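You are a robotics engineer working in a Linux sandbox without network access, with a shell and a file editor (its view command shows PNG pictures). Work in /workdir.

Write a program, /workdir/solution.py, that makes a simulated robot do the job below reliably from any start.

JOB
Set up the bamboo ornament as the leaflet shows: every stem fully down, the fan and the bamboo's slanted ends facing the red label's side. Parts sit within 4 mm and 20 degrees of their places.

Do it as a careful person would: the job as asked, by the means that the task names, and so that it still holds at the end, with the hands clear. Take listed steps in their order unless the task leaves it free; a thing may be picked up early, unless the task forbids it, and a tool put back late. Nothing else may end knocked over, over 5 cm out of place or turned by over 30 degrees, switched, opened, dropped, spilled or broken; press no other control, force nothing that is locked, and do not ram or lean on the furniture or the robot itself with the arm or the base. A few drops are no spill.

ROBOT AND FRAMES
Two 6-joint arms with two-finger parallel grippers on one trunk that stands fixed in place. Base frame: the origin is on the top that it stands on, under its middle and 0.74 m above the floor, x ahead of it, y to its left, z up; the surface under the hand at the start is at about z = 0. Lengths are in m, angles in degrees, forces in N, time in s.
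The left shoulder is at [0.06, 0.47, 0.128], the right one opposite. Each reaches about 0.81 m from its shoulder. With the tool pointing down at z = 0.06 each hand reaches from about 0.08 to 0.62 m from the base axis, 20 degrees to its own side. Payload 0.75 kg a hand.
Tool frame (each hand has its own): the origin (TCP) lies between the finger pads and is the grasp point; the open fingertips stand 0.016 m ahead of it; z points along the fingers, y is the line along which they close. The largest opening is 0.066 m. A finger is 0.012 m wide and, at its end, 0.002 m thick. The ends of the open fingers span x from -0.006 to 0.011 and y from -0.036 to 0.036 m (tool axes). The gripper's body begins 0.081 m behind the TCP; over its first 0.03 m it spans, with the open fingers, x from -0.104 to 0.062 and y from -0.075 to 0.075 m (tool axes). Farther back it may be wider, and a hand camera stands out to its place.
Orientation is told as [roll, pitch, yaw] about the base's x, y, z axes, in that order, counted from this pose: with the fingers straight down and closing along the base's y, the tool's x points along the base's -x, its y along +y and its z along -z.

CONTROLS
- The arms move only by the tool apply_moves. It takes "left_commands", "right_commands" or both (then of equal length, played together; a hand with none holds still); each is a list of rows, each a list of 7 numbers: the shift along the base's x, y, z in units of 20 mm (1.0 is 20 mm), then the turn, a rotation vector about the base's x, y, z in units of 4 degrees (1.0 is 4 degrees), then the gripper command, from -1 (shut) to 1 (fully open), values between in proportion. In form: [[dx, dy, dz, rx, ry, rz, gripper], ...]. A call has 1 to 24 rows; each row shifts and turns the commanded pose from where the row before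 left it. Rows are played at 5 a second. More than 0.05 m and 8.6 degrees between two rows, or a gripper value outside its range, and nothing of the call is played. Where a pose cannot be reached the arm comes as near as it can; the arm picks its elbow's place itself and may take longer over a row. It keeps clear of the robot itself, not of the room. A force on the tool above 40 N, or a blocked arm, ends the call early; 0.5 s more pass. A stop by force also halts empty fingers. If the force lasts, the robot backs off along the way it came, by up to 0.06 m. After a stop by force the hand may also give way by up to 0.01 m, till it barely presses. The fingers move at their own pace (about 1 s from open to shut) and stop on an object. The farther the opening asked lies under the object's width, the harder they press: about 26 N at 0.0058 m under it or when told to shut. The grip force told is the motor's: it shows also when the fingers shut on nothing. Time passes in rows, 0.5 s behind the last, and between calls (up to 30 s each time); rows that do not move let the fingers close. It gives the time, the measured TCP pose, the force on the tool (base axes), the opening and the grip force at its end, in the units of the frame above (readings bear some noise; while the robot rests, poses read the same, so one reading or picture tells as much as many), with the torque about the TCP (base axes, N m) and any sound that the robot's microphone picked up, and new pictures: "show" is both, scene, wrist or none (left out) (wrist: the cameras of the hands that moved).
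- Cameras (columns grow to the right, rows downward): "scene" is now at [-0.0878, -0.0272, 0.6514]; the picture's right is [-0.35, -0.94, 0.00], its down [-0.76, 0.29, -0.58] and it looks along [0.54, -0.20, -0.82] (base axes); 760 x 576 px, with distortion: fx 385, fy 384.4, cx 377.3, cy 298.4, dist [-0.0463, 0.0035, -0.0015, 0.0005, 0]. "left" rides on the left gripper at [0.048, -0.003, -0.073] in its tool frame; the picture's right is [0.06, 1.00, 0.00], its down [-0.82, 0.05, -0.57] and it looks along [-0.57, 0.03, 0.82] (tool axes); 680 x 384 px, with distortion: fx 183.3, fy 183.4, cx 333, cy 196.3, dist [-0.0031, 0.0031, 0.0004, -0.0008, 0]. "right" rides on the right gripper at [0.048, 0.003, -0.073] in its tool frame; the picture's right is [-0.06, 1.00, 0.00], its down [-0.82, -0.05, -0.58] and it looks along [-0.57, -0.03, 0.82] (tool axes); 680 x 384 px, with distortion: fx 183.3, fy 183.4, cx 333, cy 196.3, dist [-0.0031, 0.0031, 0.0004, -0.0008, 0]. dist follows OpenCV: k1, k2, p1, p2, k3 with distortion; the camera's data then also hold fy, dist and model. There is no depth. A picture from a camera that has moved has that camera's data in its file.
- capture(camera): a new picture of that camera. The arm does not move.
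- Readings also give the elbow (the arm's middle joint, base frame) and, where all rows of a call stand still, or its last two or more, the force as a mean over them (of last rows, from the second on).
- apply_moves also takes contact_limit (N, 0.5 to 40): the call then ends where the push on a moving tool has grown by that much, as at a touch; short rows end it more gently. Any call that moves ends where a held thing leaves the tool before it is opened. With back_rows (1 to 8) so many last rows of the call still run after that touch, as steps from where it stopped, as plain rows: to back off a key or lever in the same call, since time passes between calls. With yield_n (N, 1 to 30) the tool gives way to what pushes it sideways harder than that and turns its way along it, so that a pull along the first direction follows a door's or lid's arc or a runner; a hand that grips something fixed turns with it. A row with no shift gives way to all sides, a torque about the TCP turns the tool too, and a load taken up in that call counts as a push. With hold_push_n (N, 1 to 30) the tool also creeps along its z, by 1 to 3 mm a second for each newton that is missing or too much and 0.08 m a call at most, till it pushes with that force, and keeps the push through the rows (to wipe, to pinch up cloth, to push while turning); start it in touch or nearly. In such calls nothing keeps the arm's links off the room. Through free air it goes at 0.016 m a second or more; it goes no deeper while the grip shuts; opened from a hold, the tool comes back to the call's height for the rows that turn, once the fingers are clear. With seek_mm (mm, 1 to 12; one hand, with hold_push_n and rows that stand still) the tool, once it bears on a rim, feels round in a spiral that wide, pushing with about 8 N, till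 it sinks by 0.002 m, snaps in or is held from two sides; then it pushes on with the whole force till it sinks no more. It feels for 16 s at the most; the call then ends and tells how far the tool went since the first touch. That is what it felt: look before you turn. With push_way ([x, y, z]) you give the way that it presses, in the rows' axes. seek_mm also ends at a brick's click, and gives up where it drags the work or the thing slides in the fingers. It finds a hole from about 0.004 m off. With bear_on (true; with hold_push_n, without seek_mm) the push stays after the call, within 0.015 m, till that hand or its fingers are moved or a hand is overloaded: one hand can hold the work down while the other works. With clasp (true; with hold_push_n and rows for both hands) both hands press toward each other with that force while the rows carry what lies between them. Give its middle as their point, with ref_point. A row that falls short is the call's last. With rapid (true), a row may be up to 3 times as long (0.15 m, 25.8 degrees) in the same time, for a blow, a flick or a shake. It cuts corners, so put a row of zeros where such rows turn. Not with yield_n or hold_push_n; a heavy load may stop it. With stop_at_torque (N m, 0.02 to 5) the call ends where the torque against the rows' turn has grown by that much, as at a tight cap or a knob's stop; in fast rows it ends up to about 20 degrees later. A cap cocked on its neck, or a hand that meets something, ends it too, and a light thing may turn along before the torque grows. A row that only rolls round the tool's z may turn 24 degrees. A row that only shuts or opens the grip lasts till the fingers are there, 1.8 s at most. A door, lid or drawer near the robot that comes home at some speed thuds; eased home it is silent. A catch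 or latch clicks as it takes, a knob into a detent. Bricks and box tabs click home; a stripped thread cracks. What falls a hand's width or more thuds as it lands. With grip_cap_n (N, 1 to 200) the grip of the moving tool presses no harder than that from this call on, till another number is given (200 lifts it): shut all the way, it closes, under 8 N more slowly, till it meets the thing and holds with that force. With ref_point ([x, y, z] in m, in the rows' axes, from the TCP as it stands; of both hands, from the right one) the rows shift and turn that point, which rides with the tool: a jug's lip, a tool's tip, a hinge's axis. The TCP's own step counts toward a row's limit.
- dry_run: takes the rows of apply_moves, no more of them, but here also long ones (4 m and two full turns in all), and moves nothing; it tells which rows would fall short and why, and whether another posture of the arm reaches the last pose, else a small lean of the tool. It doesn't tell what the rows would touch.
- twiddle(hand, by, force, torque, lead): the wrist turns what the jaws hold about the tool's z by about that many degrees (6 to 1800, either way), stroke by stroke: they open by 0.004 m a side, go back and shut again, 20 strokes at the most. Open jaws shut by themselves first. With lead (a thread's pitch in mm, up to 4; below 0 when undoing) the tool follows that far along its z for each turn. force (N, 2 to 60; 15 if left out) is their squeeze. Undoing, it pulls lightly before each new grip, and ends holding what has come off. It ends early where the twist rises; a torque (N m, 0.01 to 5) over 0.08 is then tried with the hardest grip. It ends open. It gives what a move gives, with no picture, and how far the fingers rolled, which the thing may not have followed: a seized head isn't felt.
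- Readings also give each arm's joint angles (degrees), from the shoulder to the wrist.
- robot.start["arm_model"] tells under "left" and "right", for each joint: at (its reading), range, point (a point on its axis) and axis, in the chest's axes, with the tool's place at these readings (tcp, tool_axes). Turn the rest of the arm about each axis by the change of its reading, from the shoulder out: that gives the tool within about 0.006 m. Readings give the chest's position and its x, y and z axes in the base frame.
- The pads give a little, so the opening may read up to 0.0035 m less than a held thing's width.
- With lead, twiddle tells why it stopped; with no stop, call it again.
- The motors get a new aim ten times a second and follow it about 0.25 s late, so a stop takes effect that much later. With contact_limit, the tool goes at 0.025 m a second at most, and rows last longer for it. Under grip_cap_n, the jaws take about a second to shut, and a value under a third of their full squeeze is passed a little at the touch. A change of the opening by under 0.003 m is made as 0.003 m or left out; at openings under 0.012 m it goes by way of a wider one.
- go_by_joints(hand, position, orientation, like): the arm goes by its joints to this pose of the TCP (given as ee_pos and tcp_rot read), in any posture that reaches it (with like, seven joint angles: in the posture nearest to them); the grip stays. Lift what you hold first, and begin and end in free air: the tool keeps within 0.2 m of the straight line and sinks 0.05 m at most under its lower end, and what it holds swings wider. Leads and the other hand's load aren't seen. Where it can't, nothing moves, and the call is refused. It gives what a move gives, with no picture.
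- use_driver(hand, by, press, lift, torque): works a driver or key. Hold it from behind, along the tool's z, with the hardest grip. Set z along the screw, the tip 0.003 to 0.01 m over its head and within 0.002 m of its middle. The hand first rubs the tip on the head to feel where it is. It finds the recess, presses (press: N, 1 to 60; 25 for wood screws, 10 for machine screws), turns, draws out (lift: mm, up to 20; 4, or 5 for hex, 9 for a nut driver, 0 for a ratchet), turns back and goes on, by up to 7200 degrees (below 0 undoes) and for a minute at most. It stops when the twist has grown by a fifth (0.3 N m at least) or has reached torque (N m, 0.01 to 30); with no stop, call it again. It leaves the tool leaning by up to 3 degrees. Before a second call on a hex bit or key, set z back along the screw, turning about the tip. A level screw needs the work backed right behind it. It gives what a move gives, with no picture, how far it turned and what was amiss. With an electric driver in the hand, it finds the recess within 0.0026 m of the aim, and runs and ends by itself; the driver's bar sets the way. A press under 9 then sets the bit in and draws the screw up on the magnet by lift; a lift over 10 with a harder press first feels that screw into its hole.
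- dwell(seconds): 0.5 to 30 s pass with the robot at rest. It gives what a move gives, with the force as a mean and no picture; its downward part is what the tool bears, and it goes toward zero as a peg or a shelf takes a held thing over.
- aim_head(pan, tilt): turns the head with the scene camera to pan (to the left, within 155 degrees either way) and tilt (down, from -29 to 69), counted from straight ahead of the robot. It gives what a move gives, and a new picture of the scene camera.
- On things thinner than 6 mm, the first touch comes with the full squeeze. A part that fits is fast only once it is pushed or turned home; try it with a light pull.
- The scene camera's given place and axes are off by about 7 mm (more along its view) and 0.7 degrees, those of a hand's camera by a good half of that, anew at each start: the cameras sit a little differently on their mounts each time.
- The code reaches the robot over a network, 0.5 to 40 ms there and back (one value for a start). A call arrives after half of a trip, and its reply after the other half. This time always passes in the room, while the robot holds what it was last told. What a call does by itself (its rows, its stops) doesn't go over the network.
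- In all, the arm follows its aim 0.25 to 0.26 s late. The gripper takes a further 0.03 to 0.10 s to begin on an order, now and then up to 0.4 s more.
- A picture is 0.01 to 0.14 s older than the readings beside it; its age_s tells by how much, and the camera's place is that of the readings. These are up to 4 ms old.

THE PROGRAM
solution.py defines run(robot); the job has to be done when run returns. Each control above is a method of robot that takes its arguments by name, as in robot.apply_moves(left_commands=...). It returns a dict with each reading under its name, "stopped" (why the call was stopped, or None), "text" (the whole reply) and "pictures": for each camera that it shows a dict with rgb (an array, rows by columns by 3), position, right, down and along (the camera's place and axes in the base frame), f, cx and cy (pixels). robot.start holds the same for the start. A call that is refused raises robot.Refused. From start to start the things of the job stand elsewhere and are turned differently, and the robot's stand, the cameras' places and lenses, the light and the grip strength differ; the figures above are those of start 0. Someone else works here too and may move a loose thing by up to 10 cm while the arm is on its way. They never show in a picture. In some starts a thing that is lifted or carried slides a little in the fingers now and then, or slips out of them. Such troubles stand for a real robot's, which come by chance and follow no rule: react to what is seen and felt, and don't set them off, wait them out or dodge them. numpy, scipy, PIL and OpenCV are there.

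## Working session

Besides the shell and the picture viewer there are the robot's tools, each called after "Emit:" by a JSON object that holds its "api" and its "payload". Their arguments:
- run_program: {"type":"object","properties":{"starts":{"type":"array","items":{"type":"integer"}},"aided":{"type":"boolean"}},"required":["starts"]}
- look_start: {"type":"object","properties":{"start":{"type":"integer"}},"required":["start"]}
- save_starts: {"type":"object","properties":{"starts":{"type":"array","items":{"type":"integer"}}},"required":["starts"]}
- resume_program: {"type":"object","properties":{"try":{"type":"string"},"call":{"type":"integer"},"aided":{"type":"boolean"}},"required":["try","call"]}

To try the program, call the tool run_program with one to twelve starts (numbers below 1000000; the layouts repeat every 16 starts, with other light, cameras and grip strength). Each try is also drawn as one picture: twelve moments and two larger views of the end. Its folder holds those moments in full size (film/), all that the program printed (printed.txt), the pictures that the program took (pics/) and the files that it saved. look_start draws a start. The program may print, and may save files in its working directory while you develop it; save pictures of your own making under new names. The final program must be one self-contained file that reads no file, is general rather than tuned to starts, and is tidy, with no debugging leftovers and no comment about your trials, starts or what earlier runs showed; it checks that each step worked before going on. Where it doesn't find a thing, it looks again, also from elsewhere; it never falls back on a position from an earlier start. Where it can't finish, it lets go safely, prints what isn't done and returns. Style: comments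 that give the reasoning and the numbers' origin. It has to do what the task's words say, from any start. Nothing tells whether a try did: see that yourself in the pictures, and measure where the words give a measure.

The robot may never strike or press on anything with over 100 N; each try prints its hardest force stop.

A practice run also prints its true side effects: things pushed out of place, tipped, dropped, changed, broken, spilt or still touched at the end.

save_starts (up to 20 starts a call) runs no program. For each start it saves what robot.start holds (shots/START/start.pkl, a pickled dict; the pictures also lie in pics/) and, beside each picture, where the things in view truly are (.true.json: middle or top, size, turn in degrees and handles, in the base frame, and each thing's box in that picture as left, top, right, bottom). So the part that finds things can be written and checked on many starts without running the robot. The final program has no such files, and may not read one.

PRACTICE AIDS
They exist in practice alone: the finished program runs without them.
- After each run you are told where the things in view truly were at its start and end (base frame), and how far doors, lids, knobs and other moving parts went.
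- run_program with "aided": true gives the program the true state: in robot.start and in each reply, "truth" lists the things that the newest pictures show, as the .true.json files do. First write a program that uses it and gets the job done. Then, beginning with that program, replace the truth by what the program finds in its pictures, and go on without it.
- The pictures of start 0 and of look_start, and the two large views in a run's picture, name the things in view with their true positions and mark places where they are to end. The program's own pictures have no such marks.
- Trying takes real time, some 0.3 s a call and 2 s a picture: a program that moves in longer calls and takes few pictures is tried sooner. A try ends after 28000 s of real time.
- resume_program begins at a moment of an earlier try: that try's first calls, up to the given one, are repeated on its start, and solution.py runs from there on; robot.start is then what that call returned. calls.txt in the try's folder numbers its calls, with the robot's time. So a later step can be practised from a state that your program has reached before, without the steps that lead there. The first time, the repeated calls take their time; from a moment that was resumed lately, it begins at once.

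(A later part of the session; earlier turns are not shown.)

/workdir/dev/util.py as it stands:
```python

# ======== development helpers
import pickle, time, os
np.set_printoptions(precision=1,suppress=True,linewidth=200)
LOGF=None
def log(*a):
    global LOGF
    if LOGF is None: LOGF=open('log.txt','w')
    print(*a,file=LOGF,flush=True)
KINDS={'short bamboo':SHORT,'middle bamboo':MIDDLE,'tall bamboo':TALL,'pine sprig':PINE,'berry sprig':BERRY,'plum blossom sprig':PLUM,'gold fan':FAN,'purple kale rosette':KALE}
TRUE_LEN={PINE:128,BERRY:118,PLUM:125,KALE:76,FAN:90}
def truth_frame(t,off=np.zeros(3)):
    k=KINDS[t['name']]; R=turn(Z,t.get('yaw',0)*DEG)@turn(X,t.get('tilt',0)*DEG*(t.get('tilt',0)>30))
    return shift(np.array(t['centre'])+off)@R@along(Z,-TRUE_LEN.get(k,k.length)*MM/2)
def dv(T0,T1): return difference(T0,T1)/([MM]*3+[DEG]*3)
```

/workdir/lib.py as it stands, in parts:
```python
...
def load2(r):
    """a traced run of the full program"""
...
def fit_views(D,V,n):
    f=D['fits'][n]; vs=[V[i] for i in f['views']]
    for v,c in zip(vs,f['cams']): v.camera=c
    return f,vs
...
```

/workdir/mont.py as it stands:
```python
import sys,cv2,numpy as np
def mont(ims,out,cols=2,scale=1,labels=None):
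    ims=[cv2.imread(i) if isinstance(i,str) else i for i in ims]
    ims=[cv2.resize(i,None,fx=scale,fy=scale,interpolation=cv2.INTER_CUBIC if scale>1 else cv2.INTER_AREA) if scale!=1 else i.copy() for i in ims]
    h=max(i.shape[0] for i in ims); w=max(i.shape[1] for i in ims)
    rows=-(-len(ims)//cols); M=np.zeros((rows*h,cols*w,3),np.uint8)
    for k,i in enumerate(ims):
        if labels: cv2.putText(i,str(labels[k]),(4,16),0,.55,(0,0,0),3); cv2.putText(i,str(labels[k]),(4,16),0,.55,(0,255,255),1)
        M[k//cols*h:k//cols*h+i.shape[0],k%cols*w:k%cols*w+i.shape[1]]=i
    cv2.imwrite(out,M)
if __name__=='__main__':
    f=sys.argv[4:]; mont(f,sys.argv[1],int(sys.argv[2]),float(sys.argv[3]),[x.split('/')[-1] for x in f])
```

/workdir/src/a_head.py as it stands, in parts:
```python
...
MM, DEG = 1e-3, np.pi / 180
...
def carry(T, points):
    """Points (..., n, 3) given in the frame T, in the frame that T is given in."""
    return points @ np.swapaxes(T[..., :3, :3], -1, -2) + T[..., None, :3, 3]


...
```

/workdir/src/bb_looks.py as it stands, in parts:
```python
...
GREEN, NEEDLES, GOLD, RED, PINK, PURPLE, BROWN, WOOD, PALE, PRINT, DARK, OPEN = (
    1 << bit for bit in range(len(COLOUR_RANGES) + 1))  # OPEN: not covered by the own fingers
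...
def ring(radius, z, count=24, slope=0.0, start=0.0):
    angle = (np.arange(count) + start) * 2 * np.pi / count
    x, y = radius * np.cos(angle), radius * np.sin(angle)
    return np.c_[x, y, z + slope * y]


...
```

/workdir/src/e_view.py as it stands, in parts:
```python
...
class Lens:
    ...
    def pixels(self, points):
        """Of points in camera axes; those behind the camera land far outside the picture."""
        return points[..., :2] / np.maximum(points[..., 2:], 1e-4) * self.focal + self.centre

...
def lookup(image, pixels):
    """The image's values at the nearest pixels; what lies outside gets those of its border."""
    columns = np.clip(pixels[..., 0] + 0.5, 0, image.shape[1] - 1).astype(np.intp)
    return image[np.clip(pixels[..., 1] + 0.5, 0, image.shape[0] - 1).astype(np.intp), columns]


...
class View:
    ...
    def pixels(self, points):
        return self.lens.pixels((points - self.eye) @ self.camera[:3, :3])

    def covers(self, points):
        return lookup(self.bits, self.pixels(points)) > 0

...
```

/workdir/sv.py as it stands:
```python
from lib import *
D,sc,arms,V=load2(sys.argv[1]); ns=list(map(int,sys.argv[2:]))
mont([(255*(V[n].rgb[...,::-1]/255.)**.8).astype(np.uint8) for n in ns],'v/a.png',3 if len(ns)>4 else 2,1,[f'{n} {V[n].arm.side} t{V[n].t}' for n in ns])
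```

View /workdir/v/a.png

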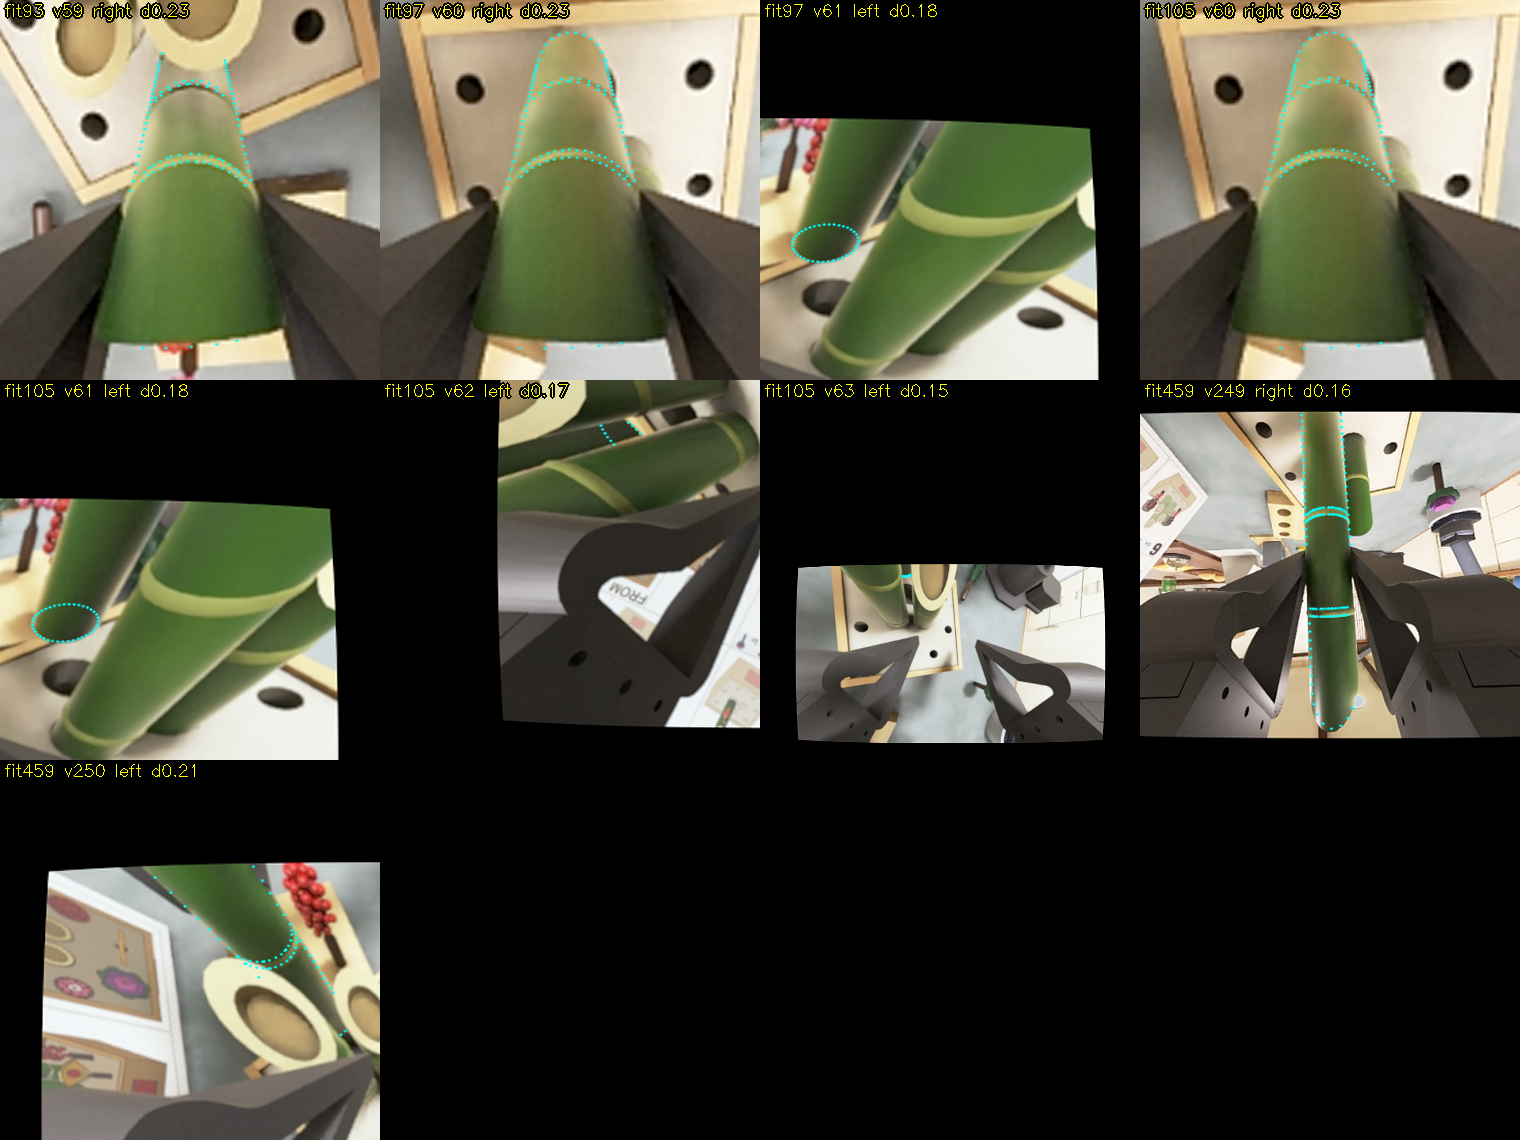

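```bash
cd /workdir && cat src/bb_looks.py src/c_parts.py && python - <<'E'
from lib import *
D,sc,arms,V=load2('017_start57')
for n in range(120,142):
    f,vs=fit_views(D,V,n); print(n,f['name'],[v.n for v in vs],round(f['merit'],2) if 'merit' in f else f.keys(),np.round(f['frame'][:3,3]*1000),np.round(f['frame'][:3,2],2))
E
```

```text
# ---------------------------------------------------------------- how things look
# Each pixel gets a bit for every colour that it could be. The ranges of hue (degrees), saturation
# and brightness hold about nine in ten pixels of that surface, in light and in shade.
COLOUR_RANGES = [
    ((46, 102), (0.56, 1), (14, 170)),    # bamboo
    ((68, 132), (0.2, 0.64), (8, 160)),   # pine needles, the kale's outer leaves
    ((25, 48), (0.85, 1), (60, 255)),     # the fan
    ((-2, 12), (0.55, 1), (30, 255)),     # berries, the fan's sun, the label
    ((-23, -1), (0.3, 0.95), (40, 255)),  # plum blossom
    ((-80, -22), (0.3, 1), (25, 255)),    # kale
    ((10, 29), (0.33, 0.85), (18, 175)),  # stems
    ((27, 62), (0.22, 0.84), (100, 255)),  # light wood, the bamboos' cut
    ((-120, 240), (0, 0.25), (125, 255)),  # paper, the base's top
    ((5, 45), (0.3, 0.8), (30, 215)),     # the leaflet's brown pictures
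    ((-120, 240), (0, 1), (0, 75))]       # holes, deep shade, the robot
GREEN, NEEDLES, GOLD, RED, PINK, PURPLE, BROWN, WOOD, PALE, PRINT, DARK, OPEN = (
    1 << bit for bit in range(len(COLOUR_RANGES) + 1))  # OPEN: not covered by the own fingers
DARKER, YELLOWER = unit(np.array([(-1, -1, -1), (1.5, 0.7, -1.5)]))  # tints, as directions in RGB
TOP_TINT = np.array([1.07, 1, 0.89])  # of the base's top, in the light that these ranges are for
PART_COLOURS = GREEN | NEEDLES | GOLD | RED | PINK | PURPLE


def colour_bits(rgb):
    hsv = cv2.cvtColor(cv2.GaussianBlur(rgb.astype(np.float32), (3, 3), 0.6), cv2.COLOR_RGB2HSV)
    hsv[..., 0] = (hsv[..., 0] + 120) % 360 - 120
    bits = np.zeros(rgb.shape[:2], np.uint16)
    for bit, ranges in enumerate(COLOUR_RANGES):
        bits |= (cv2.inRange(hsv, *zip(*ranges)) > 0).astype(np.uint16) << bit
    return bits


def ring(radius, z, count=24, slope=0.0, start=0.0):
    angle = (np.arange(count) + start) * 2 * np.pi / count
    x, y = radius * np.cos(angle), radius * np.sin(angle)
    return np.c_[x, y, z + slope * y]


class Look:
    """A thing's appearance, given in mm in its own frame.
    Patches are bits of its surface, for finding it: each has a place, an area (as a vector along
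    its normal), the colours that speak for it and those that say nothing. They come in numbered
    sections, which all count alike.
    Points around it are such that its main colour has to end before them.
    Pieces give the outlines that serve to measure it: convex hulls of points or, if they have
    `normals`, closed lines on its surface, with their inside to the left. That inside is known
    by its colours or by a tint against the outside. The real line strays from theirs by `rough`."""

    Piece = namedtuple("Piece", "points rough colours tint normals")

    def __init__(self, colour=0):
        self.colour = colour
        self.points, self.areas, self.around = np.zeros((3, 0, 3), np.float32)
        self.good, self.idle, self.sections = np.zeros((3, 0), np.uint16)
        self.pieces = []

    def add_patches(self, section, points, areas, good, idle=0):
        self.sections = np.append(self.sections, np.full(len(points), section))
        self.points = np.vstack([self.points, MM * points], dtype=np.float32)
        self.areas = np.vstack([self.areas, np.broadcast_to(areas, points.shape)], dtype=np.float32)
        self.good = np.append(self.good, np.full(len(points), good, np.uint16))
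        self.idle = np.append(self.idle, np.full(len(points), idle, np.uint16))

    def add_around(self, *points):
        self.around = np.vstack([self.around, *(MM * np.array(p) for p in points)], dtype=np.float32)

    def add_piece(self, points, rough, colours=0, tint=(0, 0, 0), normals=None):
        colours = np.broadcast_to(colours, len(points)).astype(np.uint16)
        self.pieces.append(self.Piece(MM * points, rough * MM, colours, tint, normals))

    def add_round_patches(self, section, profile, count, good, idle=0, keep=None):
        """Of the surface turned from a profile [(z, radius)], a ring of them every 7 mm or so."""
        for (z0, r0), (z1, r1) in zip(profile, profile[1:]):
            rings = max(1, round(np.hypot(z1 - z0, r1 - r0) / 7))
            for n in range(rings):
                z, r = z0 + (z1 - z0) * (n + 0.5) / rings, r0 + (r1 - r0) * (n + 0.5) / rings
                start = 0.382 * len(self.points) / count  # staggered by the golden angle
                points = ring(max(r - 1, 0), z, count, start=start)
                areas = ring(z1 - z0, r0 - r1, count, start=start)
                kept = keep(points) if keep else slice(None)
                self.add_patches(section, points[kept], areas[kept] * 2 * np.pi * r / count / rings,
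                                 good, idle)

    def add_flat_patches(self, section, frame, x, y, step, good, idle=0):
        """Of a rectangle in the x-y plane of a frame (whose position is in mm as well)."""
        counts = [max(1, round((high - low) / step)) for low, high in (x, y)]
        points = grid(*(np.linspace(low, high, 2 * count + 1)[1::2]
                        for (low, high), count in zip((x, y), counts)), [0])
        area = (x[1] - x[0]) * (y[1] - y[0]) / len(points)
        self.add_patches(section, carry(frame, points), area * frame[:3, 2], good, idle)


# ---------------------------------------------------------------- the ornament
# Sizes in mm, measured on the parts. The base's frame lies on the table under its middle with
# the red label toward -y. A part's frame lies in its foot with z along its stem; the fan and the
# bamboos' slanted ends face its -y, so a part in its place is turned just like the base.
BASE_HALF, BASE_TOP, RIM_TOP, HOLE_FLOOR = 75, 65, 68, 35
HOLE_DEPTH = BASE_TOP - HOLE_FLOOR
STEM, CANE = 5.8, 13.8  # radii of the sprigs' stems and of the bamboos
HOLES = MM * np.array([(17, 5), (-17, 5), (0, 40), (-51, 44), (51, 44),
                       (55, -8), (-55, -8), (28, -46), (-28, -46)])
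HOLE_RADII = MM * np.array([14.4] * 3 + [6.4] * 6)
HOLE_MOUTHS = np.c_[HOLES, np.full(len(HOLES), BASE_TOP * MM)]


CUT, BORE = 40, 9.3  # the slanted end's drop from back to front, and the radius of its hollow
STEM_PROFILE = [(0, 4.6), (1.5, STEM), (52, STEM)]


class Kind:
    """A sort of part: a round stem up to the neck, and above it a head of the given radius.
    `faces` is the number of its sides that may face the label; 0 if that does not matter.
    `holds` lists where the fingers may take it: (height, half its thickness there).
    `plain` is the usual merit of its outline's fit where it stands or lies free."""

    faces, depth, plain = 0, None, 0.75

    def __init__(self, name, length, neck, stem, head, colour):
        self.name, self.length, self.neck, self.stem, self.head = name, length, neck, stem, head
        self.colour, self.look = colour, Look(colour)
        self.heart = (neck + length) / 2  # the middle of what has that colour
        self.holds = [(height, stem) for height in np.r_[neck - 8:14:-13]]

    def add_stem(self, head_colours):
        # Its lowest 30 mm may be in a hole, so wood says nothing there.
        self.look.add_round_patches(0, [(0, STEM), (30, STEM)], 4, BROWN, head_colours | WOOD)
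        self.look.add_round_patches(0, [(30, STEM), (52, STEM)], 5, BROWN, head_colours)
        self.look.add_piece(np.vstack([ring(r, z) for z, r in STEM_PROFILE]), 0.15, BROWN | DARK)

    def stem_balls(self):
        return [(0, 0, z, self.stem) for z in np.arange(self.stem, self.neck, self.stem + 3)]


class Bamboo(Kind):
    faces = 1

    def __init__(self, name, length):
        super().__init__(name, length, length - CUT, CANE, CANE, GREEN)
        self.heart = length / 2 - 5
        self.holds = [(height, CANE) for height in np.r_[self.neck + 1:14:-14]]
        slope, middle = 1.48, length - CUT / 2
        normal = unit(np.array([0, -slope, 1]))
        waist = (self.neck + 15) / 2
        self.look.add_round_patches(0, [(0, CANE), (30, CANE)], 4, GREEN, WOOD | PALE)
        self.look.add_round_patches(0, [(30, CANE), (waist, CANE)], 5, GREEN)
        self.look.add_round_patches(1, [(waist, CANE), (self.neck - 10, CANE)], 5, GREEN)
        self.look.add_round_patches(2, [(self.neck - 10, CANE), (length, CANE)], 10, GREEN,
                                    keep=lambda p: p[:, 2] < middle + slope * p[:, 1] - 2)
        self.look.add_patches(2, ring(11.6, middle, 14, slope), 60 * normal, WOOD | PALE)
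        self.look.add_patches(2, ring(5.5, middle, 6, slope), 60 * normal, WOOD | BROWN | PRINT, DARK)
        self.look.add_around(ring(CANE + 8, 45, 5), ring(8, length + 2, 6, slope), ring(8, length + 15, 6))
        rim = ring(CANE, middle, 24, slope)
        self.look.add_piece(np.vstack([ring(CANE - 1.4, 0), ring(CANE - 0.2, 1.5), rim]), 0.3,
                            np.repeat([GREEN, GREEN, GREEN | WOOD | PALE], 24))
        self.look.add_piece(rim, 0.3, WOOD | PALE, normals=normal)
        self.look.add_piece(ring(BORE, middle, 24, slope), 0.2, tint=DARKER, normals=normal)
        for node in np.r_[length - 54:HOLE_DEPTH:-55]:  # light bands, 4 mm wide
            for z, sense in (node - 2, 1), (node + 2, -1):
                self.look.add_piece(ring(CANE, z)[::sense], 0.3, tint=YELLOWER, normals=ring(1, 0)[::sense])

    def solids(self, frame):
        return [cylinder(frame, CANE, (0, self.length), slant=CUT)]

    def balls(self):
        """(n, 4) in the part's frame, the foot first."""
        return MM * np.array(self.stem_balls() + [(0, 0, self.neck + 2, CANE),
                                                  (0, 4, self.length - 22, 11), (0, 8, self.length - 8, 7)])


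class Sprig(Kind):
    """Its head is given as a profile [(z, radius)]."""

    def __init__(self, name, profile, colour, plain, other_colours=0, rough=1.8):
        super().__init__(name, profile[-1][0], profile[0][0], STEM, max(r for _, r in profile), colour)
        self.plain = plain
        self.add_stem(colour | other_colours)
        low, high = profile[1][0] + 4, profile[-2][0] - 5  # where its sides run about parallel
        self.holds += [(height, self.head) for height in np.linspace(low, high, 1 + (high - low) // 10)]
        profile = [(self.neck, 0)] + profile + [(self.length, 0)]
        shade = DARK * (colour == NEEDLES)  # dark needles lose their hue
        self.look.add_round_patches(1, profile[:4], 7, colour | other_colours, shade)
        self.look.add_round_patches(2, profile[3:], 7, colour, other_colours | shade)
        self.look.add_around(ring(self.head + 7, self.heart, 8), ring(6, self.length + 8, 3),
                             ring(12, self.neck - 10, 3))
        self.look.add_piece(np.vstack([ring(r, z) for z, r in profile[1:-1]]), rough, colour | other_colours)

    def solids(self, frame):
        return [cylinder(frame, STEM, (0, self.neck + 4)),
                cylinder(frame, self.head, (self.neck, self.length), dome=7)]

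    def balls(self):
        end = min(self.head, (self.length - self.neck) / 2)
        return MM * np.array(self.stem_balls() + [
            (0, 0, z, self.head) for z in np.linspace(self.neck + end, self.length - end, 4)])


class Fan(Kind):
    """A plate, `depth` thick either way: a sector of 40 mm radius and 86 degrees from the stem's
    top, with a red sun on both faces."""

    faces, depth = 2, 2

    def __init__(self, name):
        super().__init__(name, 90, 56, STEM, 27, GOLD)
        self.add_stem(GOLD | RED)
        self.heart = 76
        self.holds += [(72, self.depth), (80, self.depth)]
        radius, angle = grid([15, 22, 29, 36], np.linspace(-36, 36, 6) * DEG).T
        arc = np.linspace(-43, 43, 9) * DEG
        rim = np.c_[39 * np.sin(arc), 0 * arc, 50 + 39 * np.cos(arc)]
        for side in (-1, 1):
            points = np.c_[radius * np.sin(angle), 0 * angle + 2 * side, 50 + radius * np.cos(angle)]
            sun = np.hypot(points[:, 0], points[:, 2] - 76) < 7.3
            areas = np.outer(radius * 1.75, side * Y)
            self.look.add_patches(1, points[~sun], areas[~sun], GOLD, RED)
            self.look.add_patches(2, ring(4, 0, 5)[:, [0, 2, 1]] + [0, 2 * side, 76], 30 * side * Y, RED)
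        self.look.add_patches(1, rim, 35 * (rim - 50 * Z) / 40, GOLD, WOOD)
        self.look.add_around(rim * 1.2 - 10 * Z, grid([-12, 12], [-12, 12], [76]), ring(18, 52, 4))
        plate = np.vstack([rim, [(-4, 0, 55.5), (4, 0, 55.5)]])
        self.look.add_piece(np.vstack([plate - 1.7 * Y, plate + 1.7 * Y]), 0.5, GOLD)

    def solids(self, frame):
        thick = (-self.depth, self.depth)
        return [cylinder(frame, STEM, (0, self.neck)), Solid(frame, (-16, 16), thick, (self.neck, 90)),
                Solid(frame, (-self.head, self.head), thick, (68, 85))]

    def balls(self):
        return MM * np.array(self.stem_balls() + [(0, 0, 68, 9)]
                             + [(x, 0, 85 - x * x / 60, 6) for x in range(-22, 23, 11)])


SHORT, MIDDLE, TALL = Bamboo("short bamboo", 125), Bamboo("middle bamboo", 155), Bamboo("tall bamboo", 185)
PINE = Sprig("pine sprig", [(60, 4), (78, 12.5), (95, 14), (114, 13.5), (126, 6)], NEEDLES, 1.05)
BERRY = Sprig("berry sprig", [(61, 6), (68, 12.8), (90, 13), (103, 12.5), (115, 5)], RED, 1.15)
PLUM = Sprig("plum blossom sprig", [(62, 5), (69, 10.5), (95, 11), (116, 10.5), (124, 5)], PINK, 0.82)
KALE = Sprig("kale rosette", [(50, 14.5), (58, 20.7), (66, 21.5), (73, 15.5), (77, 8)], PURPLE, 1.2, NEEDLES, 1.2)
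FAN = Fan("gold fan")
ORDER = [SHORT, MIDDLE, TALL, PINE, PINE, BERRY, PLUM, FAN, KALE]  # the leaflet's, and HOLES'


def block_look(half_x, half_y, height):
    """The outline of a wooden block and of its top."""
    look = Look(WOOD)
    look.add_around(grid([-half_x - 8, half_x + 8], np.linspace(-half_y, half_y, 5), [height]),
                    grid(np.linspace(-half_x, half_x, 5), [-half_y - 8, half_y + 8], [height]))
    top = grid([-half_x, half_x], [-half_y, half_y], [height])[[0, 2, 3, 1]]
    look.add_piece(np.vstack([top, top * [1, 1, 0]]), 0.5, WOOD | PALE | BROWN | GOLD)
    look.add_piece(top, 0.25, WOOD | PALE, normals=Z)
    return look


def base_look():
    look = block_look(BASE_HALF, BASE_HALF, RIM_TOP)
    for quarter in range(4):
        side = turn(Z, quarter * 90 * DEG)
        wall = side @ shift(-BASE_HALF * Y) @ turn(X, 90 * DEG)
        look.add_flat_patches(0, side @ shift(RIM_TOP * Z), (-75, 68), (-74, -68), 14, WOOD, PART_COLOURS)
        look.add_flat_patches(1, side @ shift(BASE_TOP * Z), (-62, 62), (-66, -56), 20, PALE | WOOD, PART_COLOURS)
        look.add_flat_patches(2, wall, (-75, 75), (2, 14), 20, WOOD | GOLD | BROWN)
        look.add_flat_patches(3, wall, (-24, 24), (24, 44), 12, WOOD | GOLD | BROWN if quarter else RED)
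    for mouth, radius in zip(HOLE_MOUTHS / MM, HOLE_RADII / MM):
        look.add_patches(4, mouth + ring(0.5 * radius, 0, 3), 50 * Z, DARK | BROWN | PART_COLOURS)
        look.add_piece(mouth + ring(radius, 0), 0.1, tint=DARKER, normals=Z)
    return look


STAND_TOP, STAND_FLOOR = 28, 6


def stand_look(half_x, half_y):
    look = block_look(half_x, half_y, STAND_TOP)
    look.add_flat_patches(0, shift(STAND_TOP * Z), (-half_x, half_x), (-half_y, half_y), 11,
                          WOOD, PART_COLOURS | BROWN)
    return look


# The leaflet's frame lies in the middle of its lower edge, its face toward -y.
LEAFLET_HALF, LEAFLET_SLOPE, LEAFLET_LEAN = 210, 300, 28 * DEG


def leaflet_look():
    """Its three brown pictures, and the blank paper around them."""
    look, sheet = Look(), shift([-5, 0, 0]) @ turn(X, 90 * DEG - LEAFLET_LEAN)
    for x, y in ((92, 190), (20, 120)), ((-12, 55), (25, 55)), ((-188, -128), (168, 212)):
        look.add_flat_patches(0, sheet, x, y, 14, PRINT, PART_COLOURS)
    for x, y in (((-205, 205), (3, 14)), ((66, 84), (14, 125)), ((196, 208), (14, 280)),
                 ((-40, -22), (14, 135)), ((-208, -198), (14, 240)), ((-205, -120), (226, 238)),
                 ((-205, 205), (140, 148))):
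        look.add_flat_patches(1, sheet, x, y, 16, PALE)
    return look


BASE_LOOK, LEAFLET_LOOK = base_look(), leaflet_look()
STANDS = {half: stand_look(*half) for half in ((83, 64), (64, 64))}  # the bamboos', the sprigs'


120 tall bamboo [65, 68, 66, 64, 67] dict_keys(['name', 'views', 'cams', 'guess', 'pivot', 'spread', 'frame', 'support', 'tag']) [ 58. 148.   6.] [ 0.5 -0.7  0.5]
121 tall bamboo [64, 68, 66, 67] dict_keys(['name', 'views', 'cams', 'guess', 'pivot', 'spread', 'frame', 'support', 'tag']) [ 94. 152.  11.] [ 0.7 -0.8  0. ]
122 block [65, 64, 66] dict_keys(['name', 'views', 'cams', 'guess', 'pivot', 'spread', 'frame', 'support', 'tag']) [   4. -151.    0.] [0. 0. 1.]
123 block [64, 68, 67, 66, 65] dict_keys(['name', 'views', 'cams', 'guess', 'pivot', 'spread', 'frame', 'support', 'tag']) [ 257. -151.    0.] [0. 0. 1.]
124 tall bamboo [65, 68, 66, 64, 67] dict_keys(['name', 'views', 'cams', 'guess', 'pivot', 'spread', 'frame', 'support', 'tag']) [ 59. 148.   6.] [ 0.5 -0.7  0.5]
125 tall bamboo [64, 68, 66, 67] dict_keys(['name', 'views', 'cams', 'guess', 'pivot', 'spread', 'frame', 'support', 'tag']) [204.  28.  15.] [-0.7  0.7 -0. ]
126 block [65, 71, 64, 66] dict_keys(['name', 'views', 'cams', 'guess', 'pivot', 'spread', 'frame', 'support', 'tag']) [  12. -131.    0.] [0. 0. 1.]
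127 block [64, 70, 68, 67, 66] dict_keys(['name', 'views', 'cams', 'guess', 'pivot', 'spread', 'frame', 'support', 'tag']) [ 253. -132.    0.] [0. 0. 1.]
128 tall bamboo [64, 68, 66, 72, 67] dict_keys(['name', 'views', 'cams', 'guess', 'pivot', 'spread', 'frame', 'support', 'tag']) [203.  29.  15.] [-0.7  0.8 -0. ]
129 tall bamboo [64, 68, 66, 72, 67] dict_keys(['name', 'views', 'cams', 'guess', 'pivot', 'spread', 'frame', 'support', 'tag']) [178.  58.  14.] [-0.7  0.8 -0. ]
130 tall bamboo [64, 68, 66, 67, 72] dict_keys(['name', 'views', 'cams', 'guess', 'pivot', 'spread', 'frame', 'support', 'tag']) [161.  78.  14.] [-0.7  0.8 -0. ]
131 block [70, 73, 72, 64, 68] dict_keys(['name', 'views', 'cams', 'guess', 'pivot', 'spread', 'frame', 'support', 'tag']) [ 249. -180.    0.] [0. 0. 1.]
132 block [70, 72, 64, 73, 68] dict_keys(['name', 'views', 'cams', 'guess', 'pivot', 'spread', 'frame', 'support', 'tag']) [ 251. -161.    0.] [0. 0. 1.]
133 tall bamboo [74, 75, 64, 68, 66] dict_keys(['name', 'views', 'cams', 'guess', 'pivot', 'spread', 'frame', 'support', 'tag']) [201.  33.  16.] [-0.7  0.7 -0. ]
134 block [74, 70, 72, 64, 68] dict_keys(['name', 'views', 'cams', 'guess', 'pivot', 'spread', 'frame', 'support', 'tag']) [ 271. -178.    0.] [0. 0. 1.]
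135 block [74, 70, 73, 68, 64] dict_keys(['name', 'views', 'cams', 'guess', 'pivot', 'spread', 'frame', 'support', 'tag']) [ 258. -169.    0.] [0. 0. 1.]
136 tall bamboo [79, 74, 75, 80, 64] dict_keys(['name', 'views', 'cams', 'guess', 'pivot', 'spread', 'frame', 'support', 'tag']) [199.  34.  15.] [-0.7  0.8 -0. ]
137 block [74, 70, 73, 68, 64] dict_keys(['name', 'views', 'cams', 'guess', 'pivot', 'spread', 'frame', 'support', 'tag']) [ 241. -190.    0.] [0. 0. 1.]
138 block [74, 70, 72, 64, 73] dict_keys(['name', 'views', 'cams', 'guess', 'pivot', 'spread', 'frame', 'support', 'tag']) [ 253. -162.    0.] [0. 0. 1.]
139 tall bamboo [79, 74, 75, 80, 64] dict_keys(['name', 'views', 'cams', 'guess', 'pivot', 'spread', 'frame', 'support', 'tag']) [196.  37.  15.] [-0.7  0.8 -0. ]
140 block [74, 70, 86, 72, 73] dict_keys(['name', 'views', 'cams', 'guess', 'pivot', 'spread', 'frame', 'support', 'tag']) [ 259. -171.    0.] [0. 0. 1.]
141 block [74, 70, 86, 68, 73] dict_keys(['name', 'views', 'cams', 'guess', 'pivot', 'spread', 'frame', 'support', 'tag']) [ 251. -182.    0.] [0. 0. 1.]
```

```bash
cd /workdir && python sv.py 017_start57 64 66 68 74 75 79
```

```text
(no output)
```

View /workdir/v/a.png

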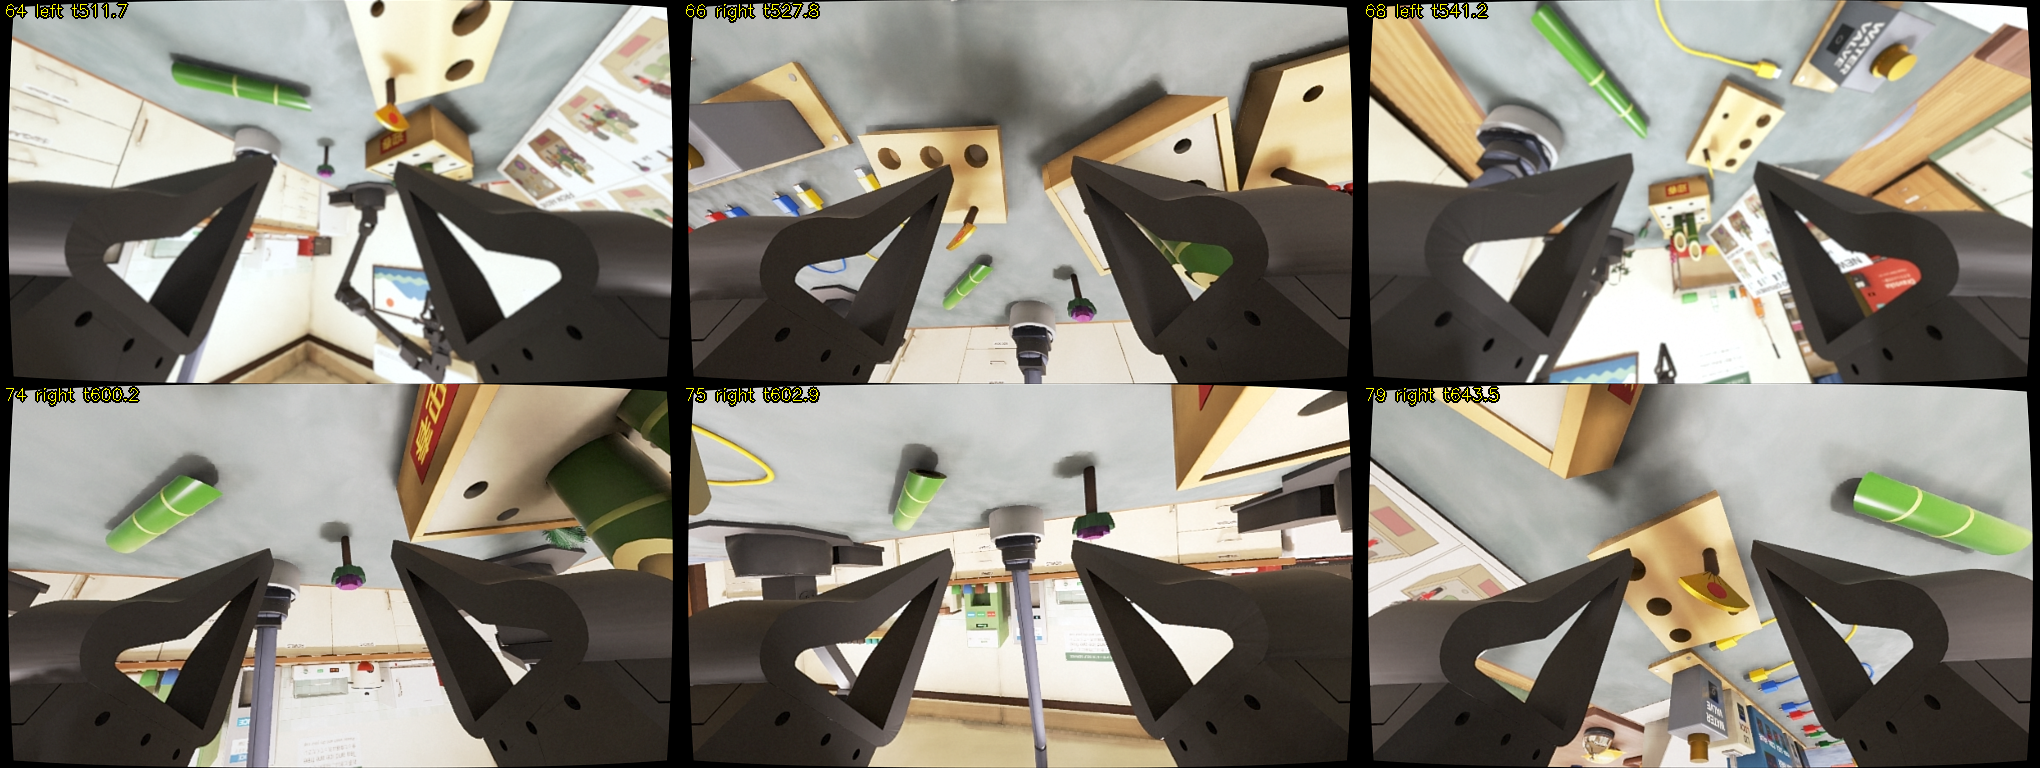

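```bash
cd /workdir && cat lib.py | head -80 && python - <<'E'
from lib import *
D,sc,arms,V=load2('017_start57')
f,vs=fit_views(D,V,453); F=f['frame']
pts=carry(F,np.vstack([ring(9,z,6) for z in range(10,140,4)])*MM)
for n in [64,65,66,67,68,74,75,79,80,245]:
    v=V[n]; px=v.pixels(pts); ok=v.covers(pts)
    if ok.sum()<10: continue
    hsv=cv2.cvtColor(cv2.GaussianBlur(v.rgb.astype(np.float32),(3,3),.6),cv2.COLOR_RGB2HSV)
    h=hsv[px[ok,1].round().astype(int),px[ok,0].round().astype(int)]
    b=lookup(v.bits,px[ok])
    print(n,ok.sum(),np.round(np.percentile(h,[10,50,90],axis=0).T,2).tolist(),'green %.2f needles %.2f'%((b&GREEN>0).mean(),(b&NEEDLES>0).mean()))
E
```

```text
import pickle,sys,time,types,glob
exec(''.join(open(f).read() for f in sorted(glob.glob('/workdir/src/*.py'))+['/workdir/dev/util.py']))
from mont import mont
def load(r):
    D=pickle.load(open(f'/workdir/runs/{r}/views.pkl','rb')); rob=types.SimpleNamespace(start=D['start']); scene=Scene()
    arms={s:Arm(rob,s,scene) for s in('right','left')}; arms['right'].other,arms['left'].other=arms['left'],arms['right']
    for s in arms: arms[s].errors=D['errors'][s]
    V=[]
    for d in D['views']:
        v=View.__new__(View); v.arm=arms[d['side']]; v.lens=v.arm.lens; v.__dict__.update({k:d[k] for k in d if k!='side'}); v.__dict__.setdefault('screen',None); v.place(); v.bits=(colour_bits(v.rgb)|OPEN)*v.lens.open_area(v.arm.camera,v.opening); V.append(v)
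    scene.base=D['base']; return scene,arms,V
def rect(v,frame,x,y,res=.25):
    xs=np.arange(x[0],x[1],res); ys=np.arange(y[1],y[0],-res); P=np.stack([*np.meshgrid(xs,ys),np.zeros((len(ys),len(xs)))],-1)*MM
    uv=v.pixels(carry(frame,P.reshape(-1,3))).reshape(len(ys),len(xs),2).astype(np.float32)
    return cv2.remap(v.rgb[...,::-1].copy(),uv[...,0],uv[...,1],cv2.INTER_CUBIC)
def ticks(im,x,y,res=.25,step=10):
    im=im.copy()
    for t in range(int(np.ceil(x[0]/step))*step,int(x[1]),step):
        c=int((t-x[0])/res); cv2.line(im,(c,im.shape[0]-8),(c,im.shape[0]),(255,255,0),1); cv2.putText(im,str(t),(c-8,im.shape[0]-10),0,.3,(255,255,0),1)
    for t in range(int(np.ceil(y[0]/step))*step,int(y[1]),step):
        r=int((y[1]-t)/res); cv2.line(im,(0,r),(8,r),(255,255,0),1); cv2.putText(im,str(t),(10,r+3),0,.3,(255,255,0),1)
    return im

def recal(sc,arms,V):
    S=[(v,*h) for v in V if v.tag=='survey' for h in [find_holes(v)] if h]; sc.base,m=calibrate([arms['right'],arms['left']],S)
    for v in V: v.place()
    b=[t for v in V for t in v.truth or [] if t['name']=='ornament base']
    if b: sc.off=sc.base[:3,3]-np.array(b[0]['centre'])*[1,1,0]

RUNS=sorted(r[5:] for r in glob.glob('/workdir/runs/00[89]_*'.replace('/workdir/','')))
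import os
def loadc(r):
    """load, with a cached recalibration"""
    sc,arms,V=load(r); f=f'/workdir/runs/{r}/cal.pkl'
    if not os.path.exists(f):
        S=[(v,*h) for v in V if v.tag.startswith(('survey','close')) for h in [find_holes(v)] if h]; A=[arms['right'],arms['left']]
        base,m=calibrate(A,S); base,m=calibrate(A,[s for s,x in zip(S,m) if x<1.1])
        pickle.dump((base,{s:a.errors for s,a in arms.items()}),open(f,'wb'))
    sc.base,e=pickle.load(open(f,'rb'))
    for s in arms: arms[s].errors=e[s]
    for v in V: v.place()
    b=[t for v in V for t in v.truth or [] if t['name']=='ornament base'][0]
    c=np.array(b['centre'])*[1,1,0]; sc.T=shift(sc.base[:3,3]-c)
    return sc,arms,V
def things(V):
    th={}
    for v in V:
        for t in v.truth or []:
            n=t['name']
            if n=='pine sprig':
                k=[k for k in th if k.startswith('pine') and norm(np.subtract(th[k]['centre'],t['centre']))<.02]
                n=k[0] if k else f'pine{len(th)}'
            th.setdefault(n,t)
    return th
def true_scene(sc,V):
    th=things([v for v in V if v.tag=='survey']); allth=things(V)
    sc.parts=[Part(KINDS[t['name']],sc.T@truth_frame(t)) for t in th.values() if t['name'] in KINDS]; sc.stands={}
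    for n,t in allth.items():
        F=sc.T@shift(np.array(t['centre'])*[1,1,0])@turn(Z,t.get('yaw',0)*DEG)
        if 'stand' in n:
            a,b=np.array(t['size'][:2])*500; sc.stands[round(a),round(b)]=Solid(F,(-a,a),(-b,b),(0,28))
        if 'leaflet' in n: sc.leaflet=F@along(Y,-.0965)
    sc.unseen=[]
def draw(v,look,frame,im=None,col=(0,255,255),k=1,solids=None):
    if im is None: im=cv2.resize(v.rgb[...,::-1],None,fx=k,fy=k,interpolation=cv2.INTER_CUBIC)
    P=outline(look,frame,v)[0]; W=carry(frame,P)
    if solids is not None and len(W): W=W[unhidden(v.eye,W,solids)]
    for x,y in (v.pixels(W)+.5)*k-.5: cv2.circle(im,(int(round(x)),int(round(y))),1 if k>2 else 0,col,-1)
    return im
def crop(v,look,frames,size=300,solids=None,gamma=.7):
    P=v.pixels(carry(frames[0],np.vstack([p.points for p in look.pieces]))); P=np.clip(P,0,v.lens.size); c=(P.min(0)+P.max(0))/2; h=max((P.max(0)-P.min(0)).max()/2*1.2,20); k=size/2/h
    M=np.array([[k,0,size/2-k*c[0]],[0,k,size/2-k*c[1]]]); im=cv2.warpAffine(v.rgb[...,::-1],M,(size,size),flags=cv2.INTER_CUBIC); im=(255*(im/255.)**gamma).astype(np.uint8)
    for F,col in zip(frames,[(255,255,0),(0,0,255),(255,0,255)]):
        W=carry(F,outline(look,F,v)[0])
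        if solids is not None and len(W): W=W[unhidden(v.eye,W,solids)]
        for x,y in v.pixels(W)@M[:,:2].T+M[:,2]: cv2.circle(im,(int(round(x*8)),int(round(y*8))),6,col,-1,cv2.LINE_AA,3)
    return im
def err(p,F):
    """centre error (mm), axis error, yaw error"""
    c=np.array([[0,0,p.kind.length*MM/2]]); d=(carry(F,c)-carry(p.frame,c))[0]/MM
64 198 [[87.41, 99.04, 101.46], [0.53, 0.65, 0.69], [64.88, 139.17, 170.07]] green 0.80 needles 0.22
65 25 [[76.86, 92.08, 93.67], [0.51, 0.66, 0.71], [169.54, 172.94, 207.31]] green 0.16 needles 0.00
66 198 [[82.69, 91.59, 96.85], [0.46, 0.59, 0.66], [112.62, 168.12, 192.68]] green 0.40 needles 0.25
67 198 [[77.41, 81.49, 85.59], [0.28, 0.46, 0.59], [155.86, 186.8, 209.84]] green 0.12 needles 0.16
68 198 [[91.56, 99.32, 102.64], [0.31, 0.58, 0.7], [119.05, 185.51, 221.07]] green 0.30 needles 0.13
74 198 [[76.78, 91.28, 97.13], [0.44, 0.6, 0.69], [130.23, 173.25, 194.25]] green 0.34 needles 0.12
75 198 [[71.91, 83.64, 92.62], [0.33, 0.47, 0.6], [151.87, 192.24, 223.46]] green 0.12 needles 0.18
79 197 [[78.95, 91.79, 95.46], [0.48, 0.6, 0.69], [156.59, 186.39, 205.71]] green 0.19 needles 0.05
80 198 [[76.12, 86.81, 92.66], [0.42, 0.54, 0.66], [184.46, 195.08, 213.07]] green 0.00 needles 0.00
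245 198 [[85.27, 94.02, 95.97], [0.34, 0.68, 0.73], [150.09, 171.96, 202.01]] green 0.42 needles 0.02
```

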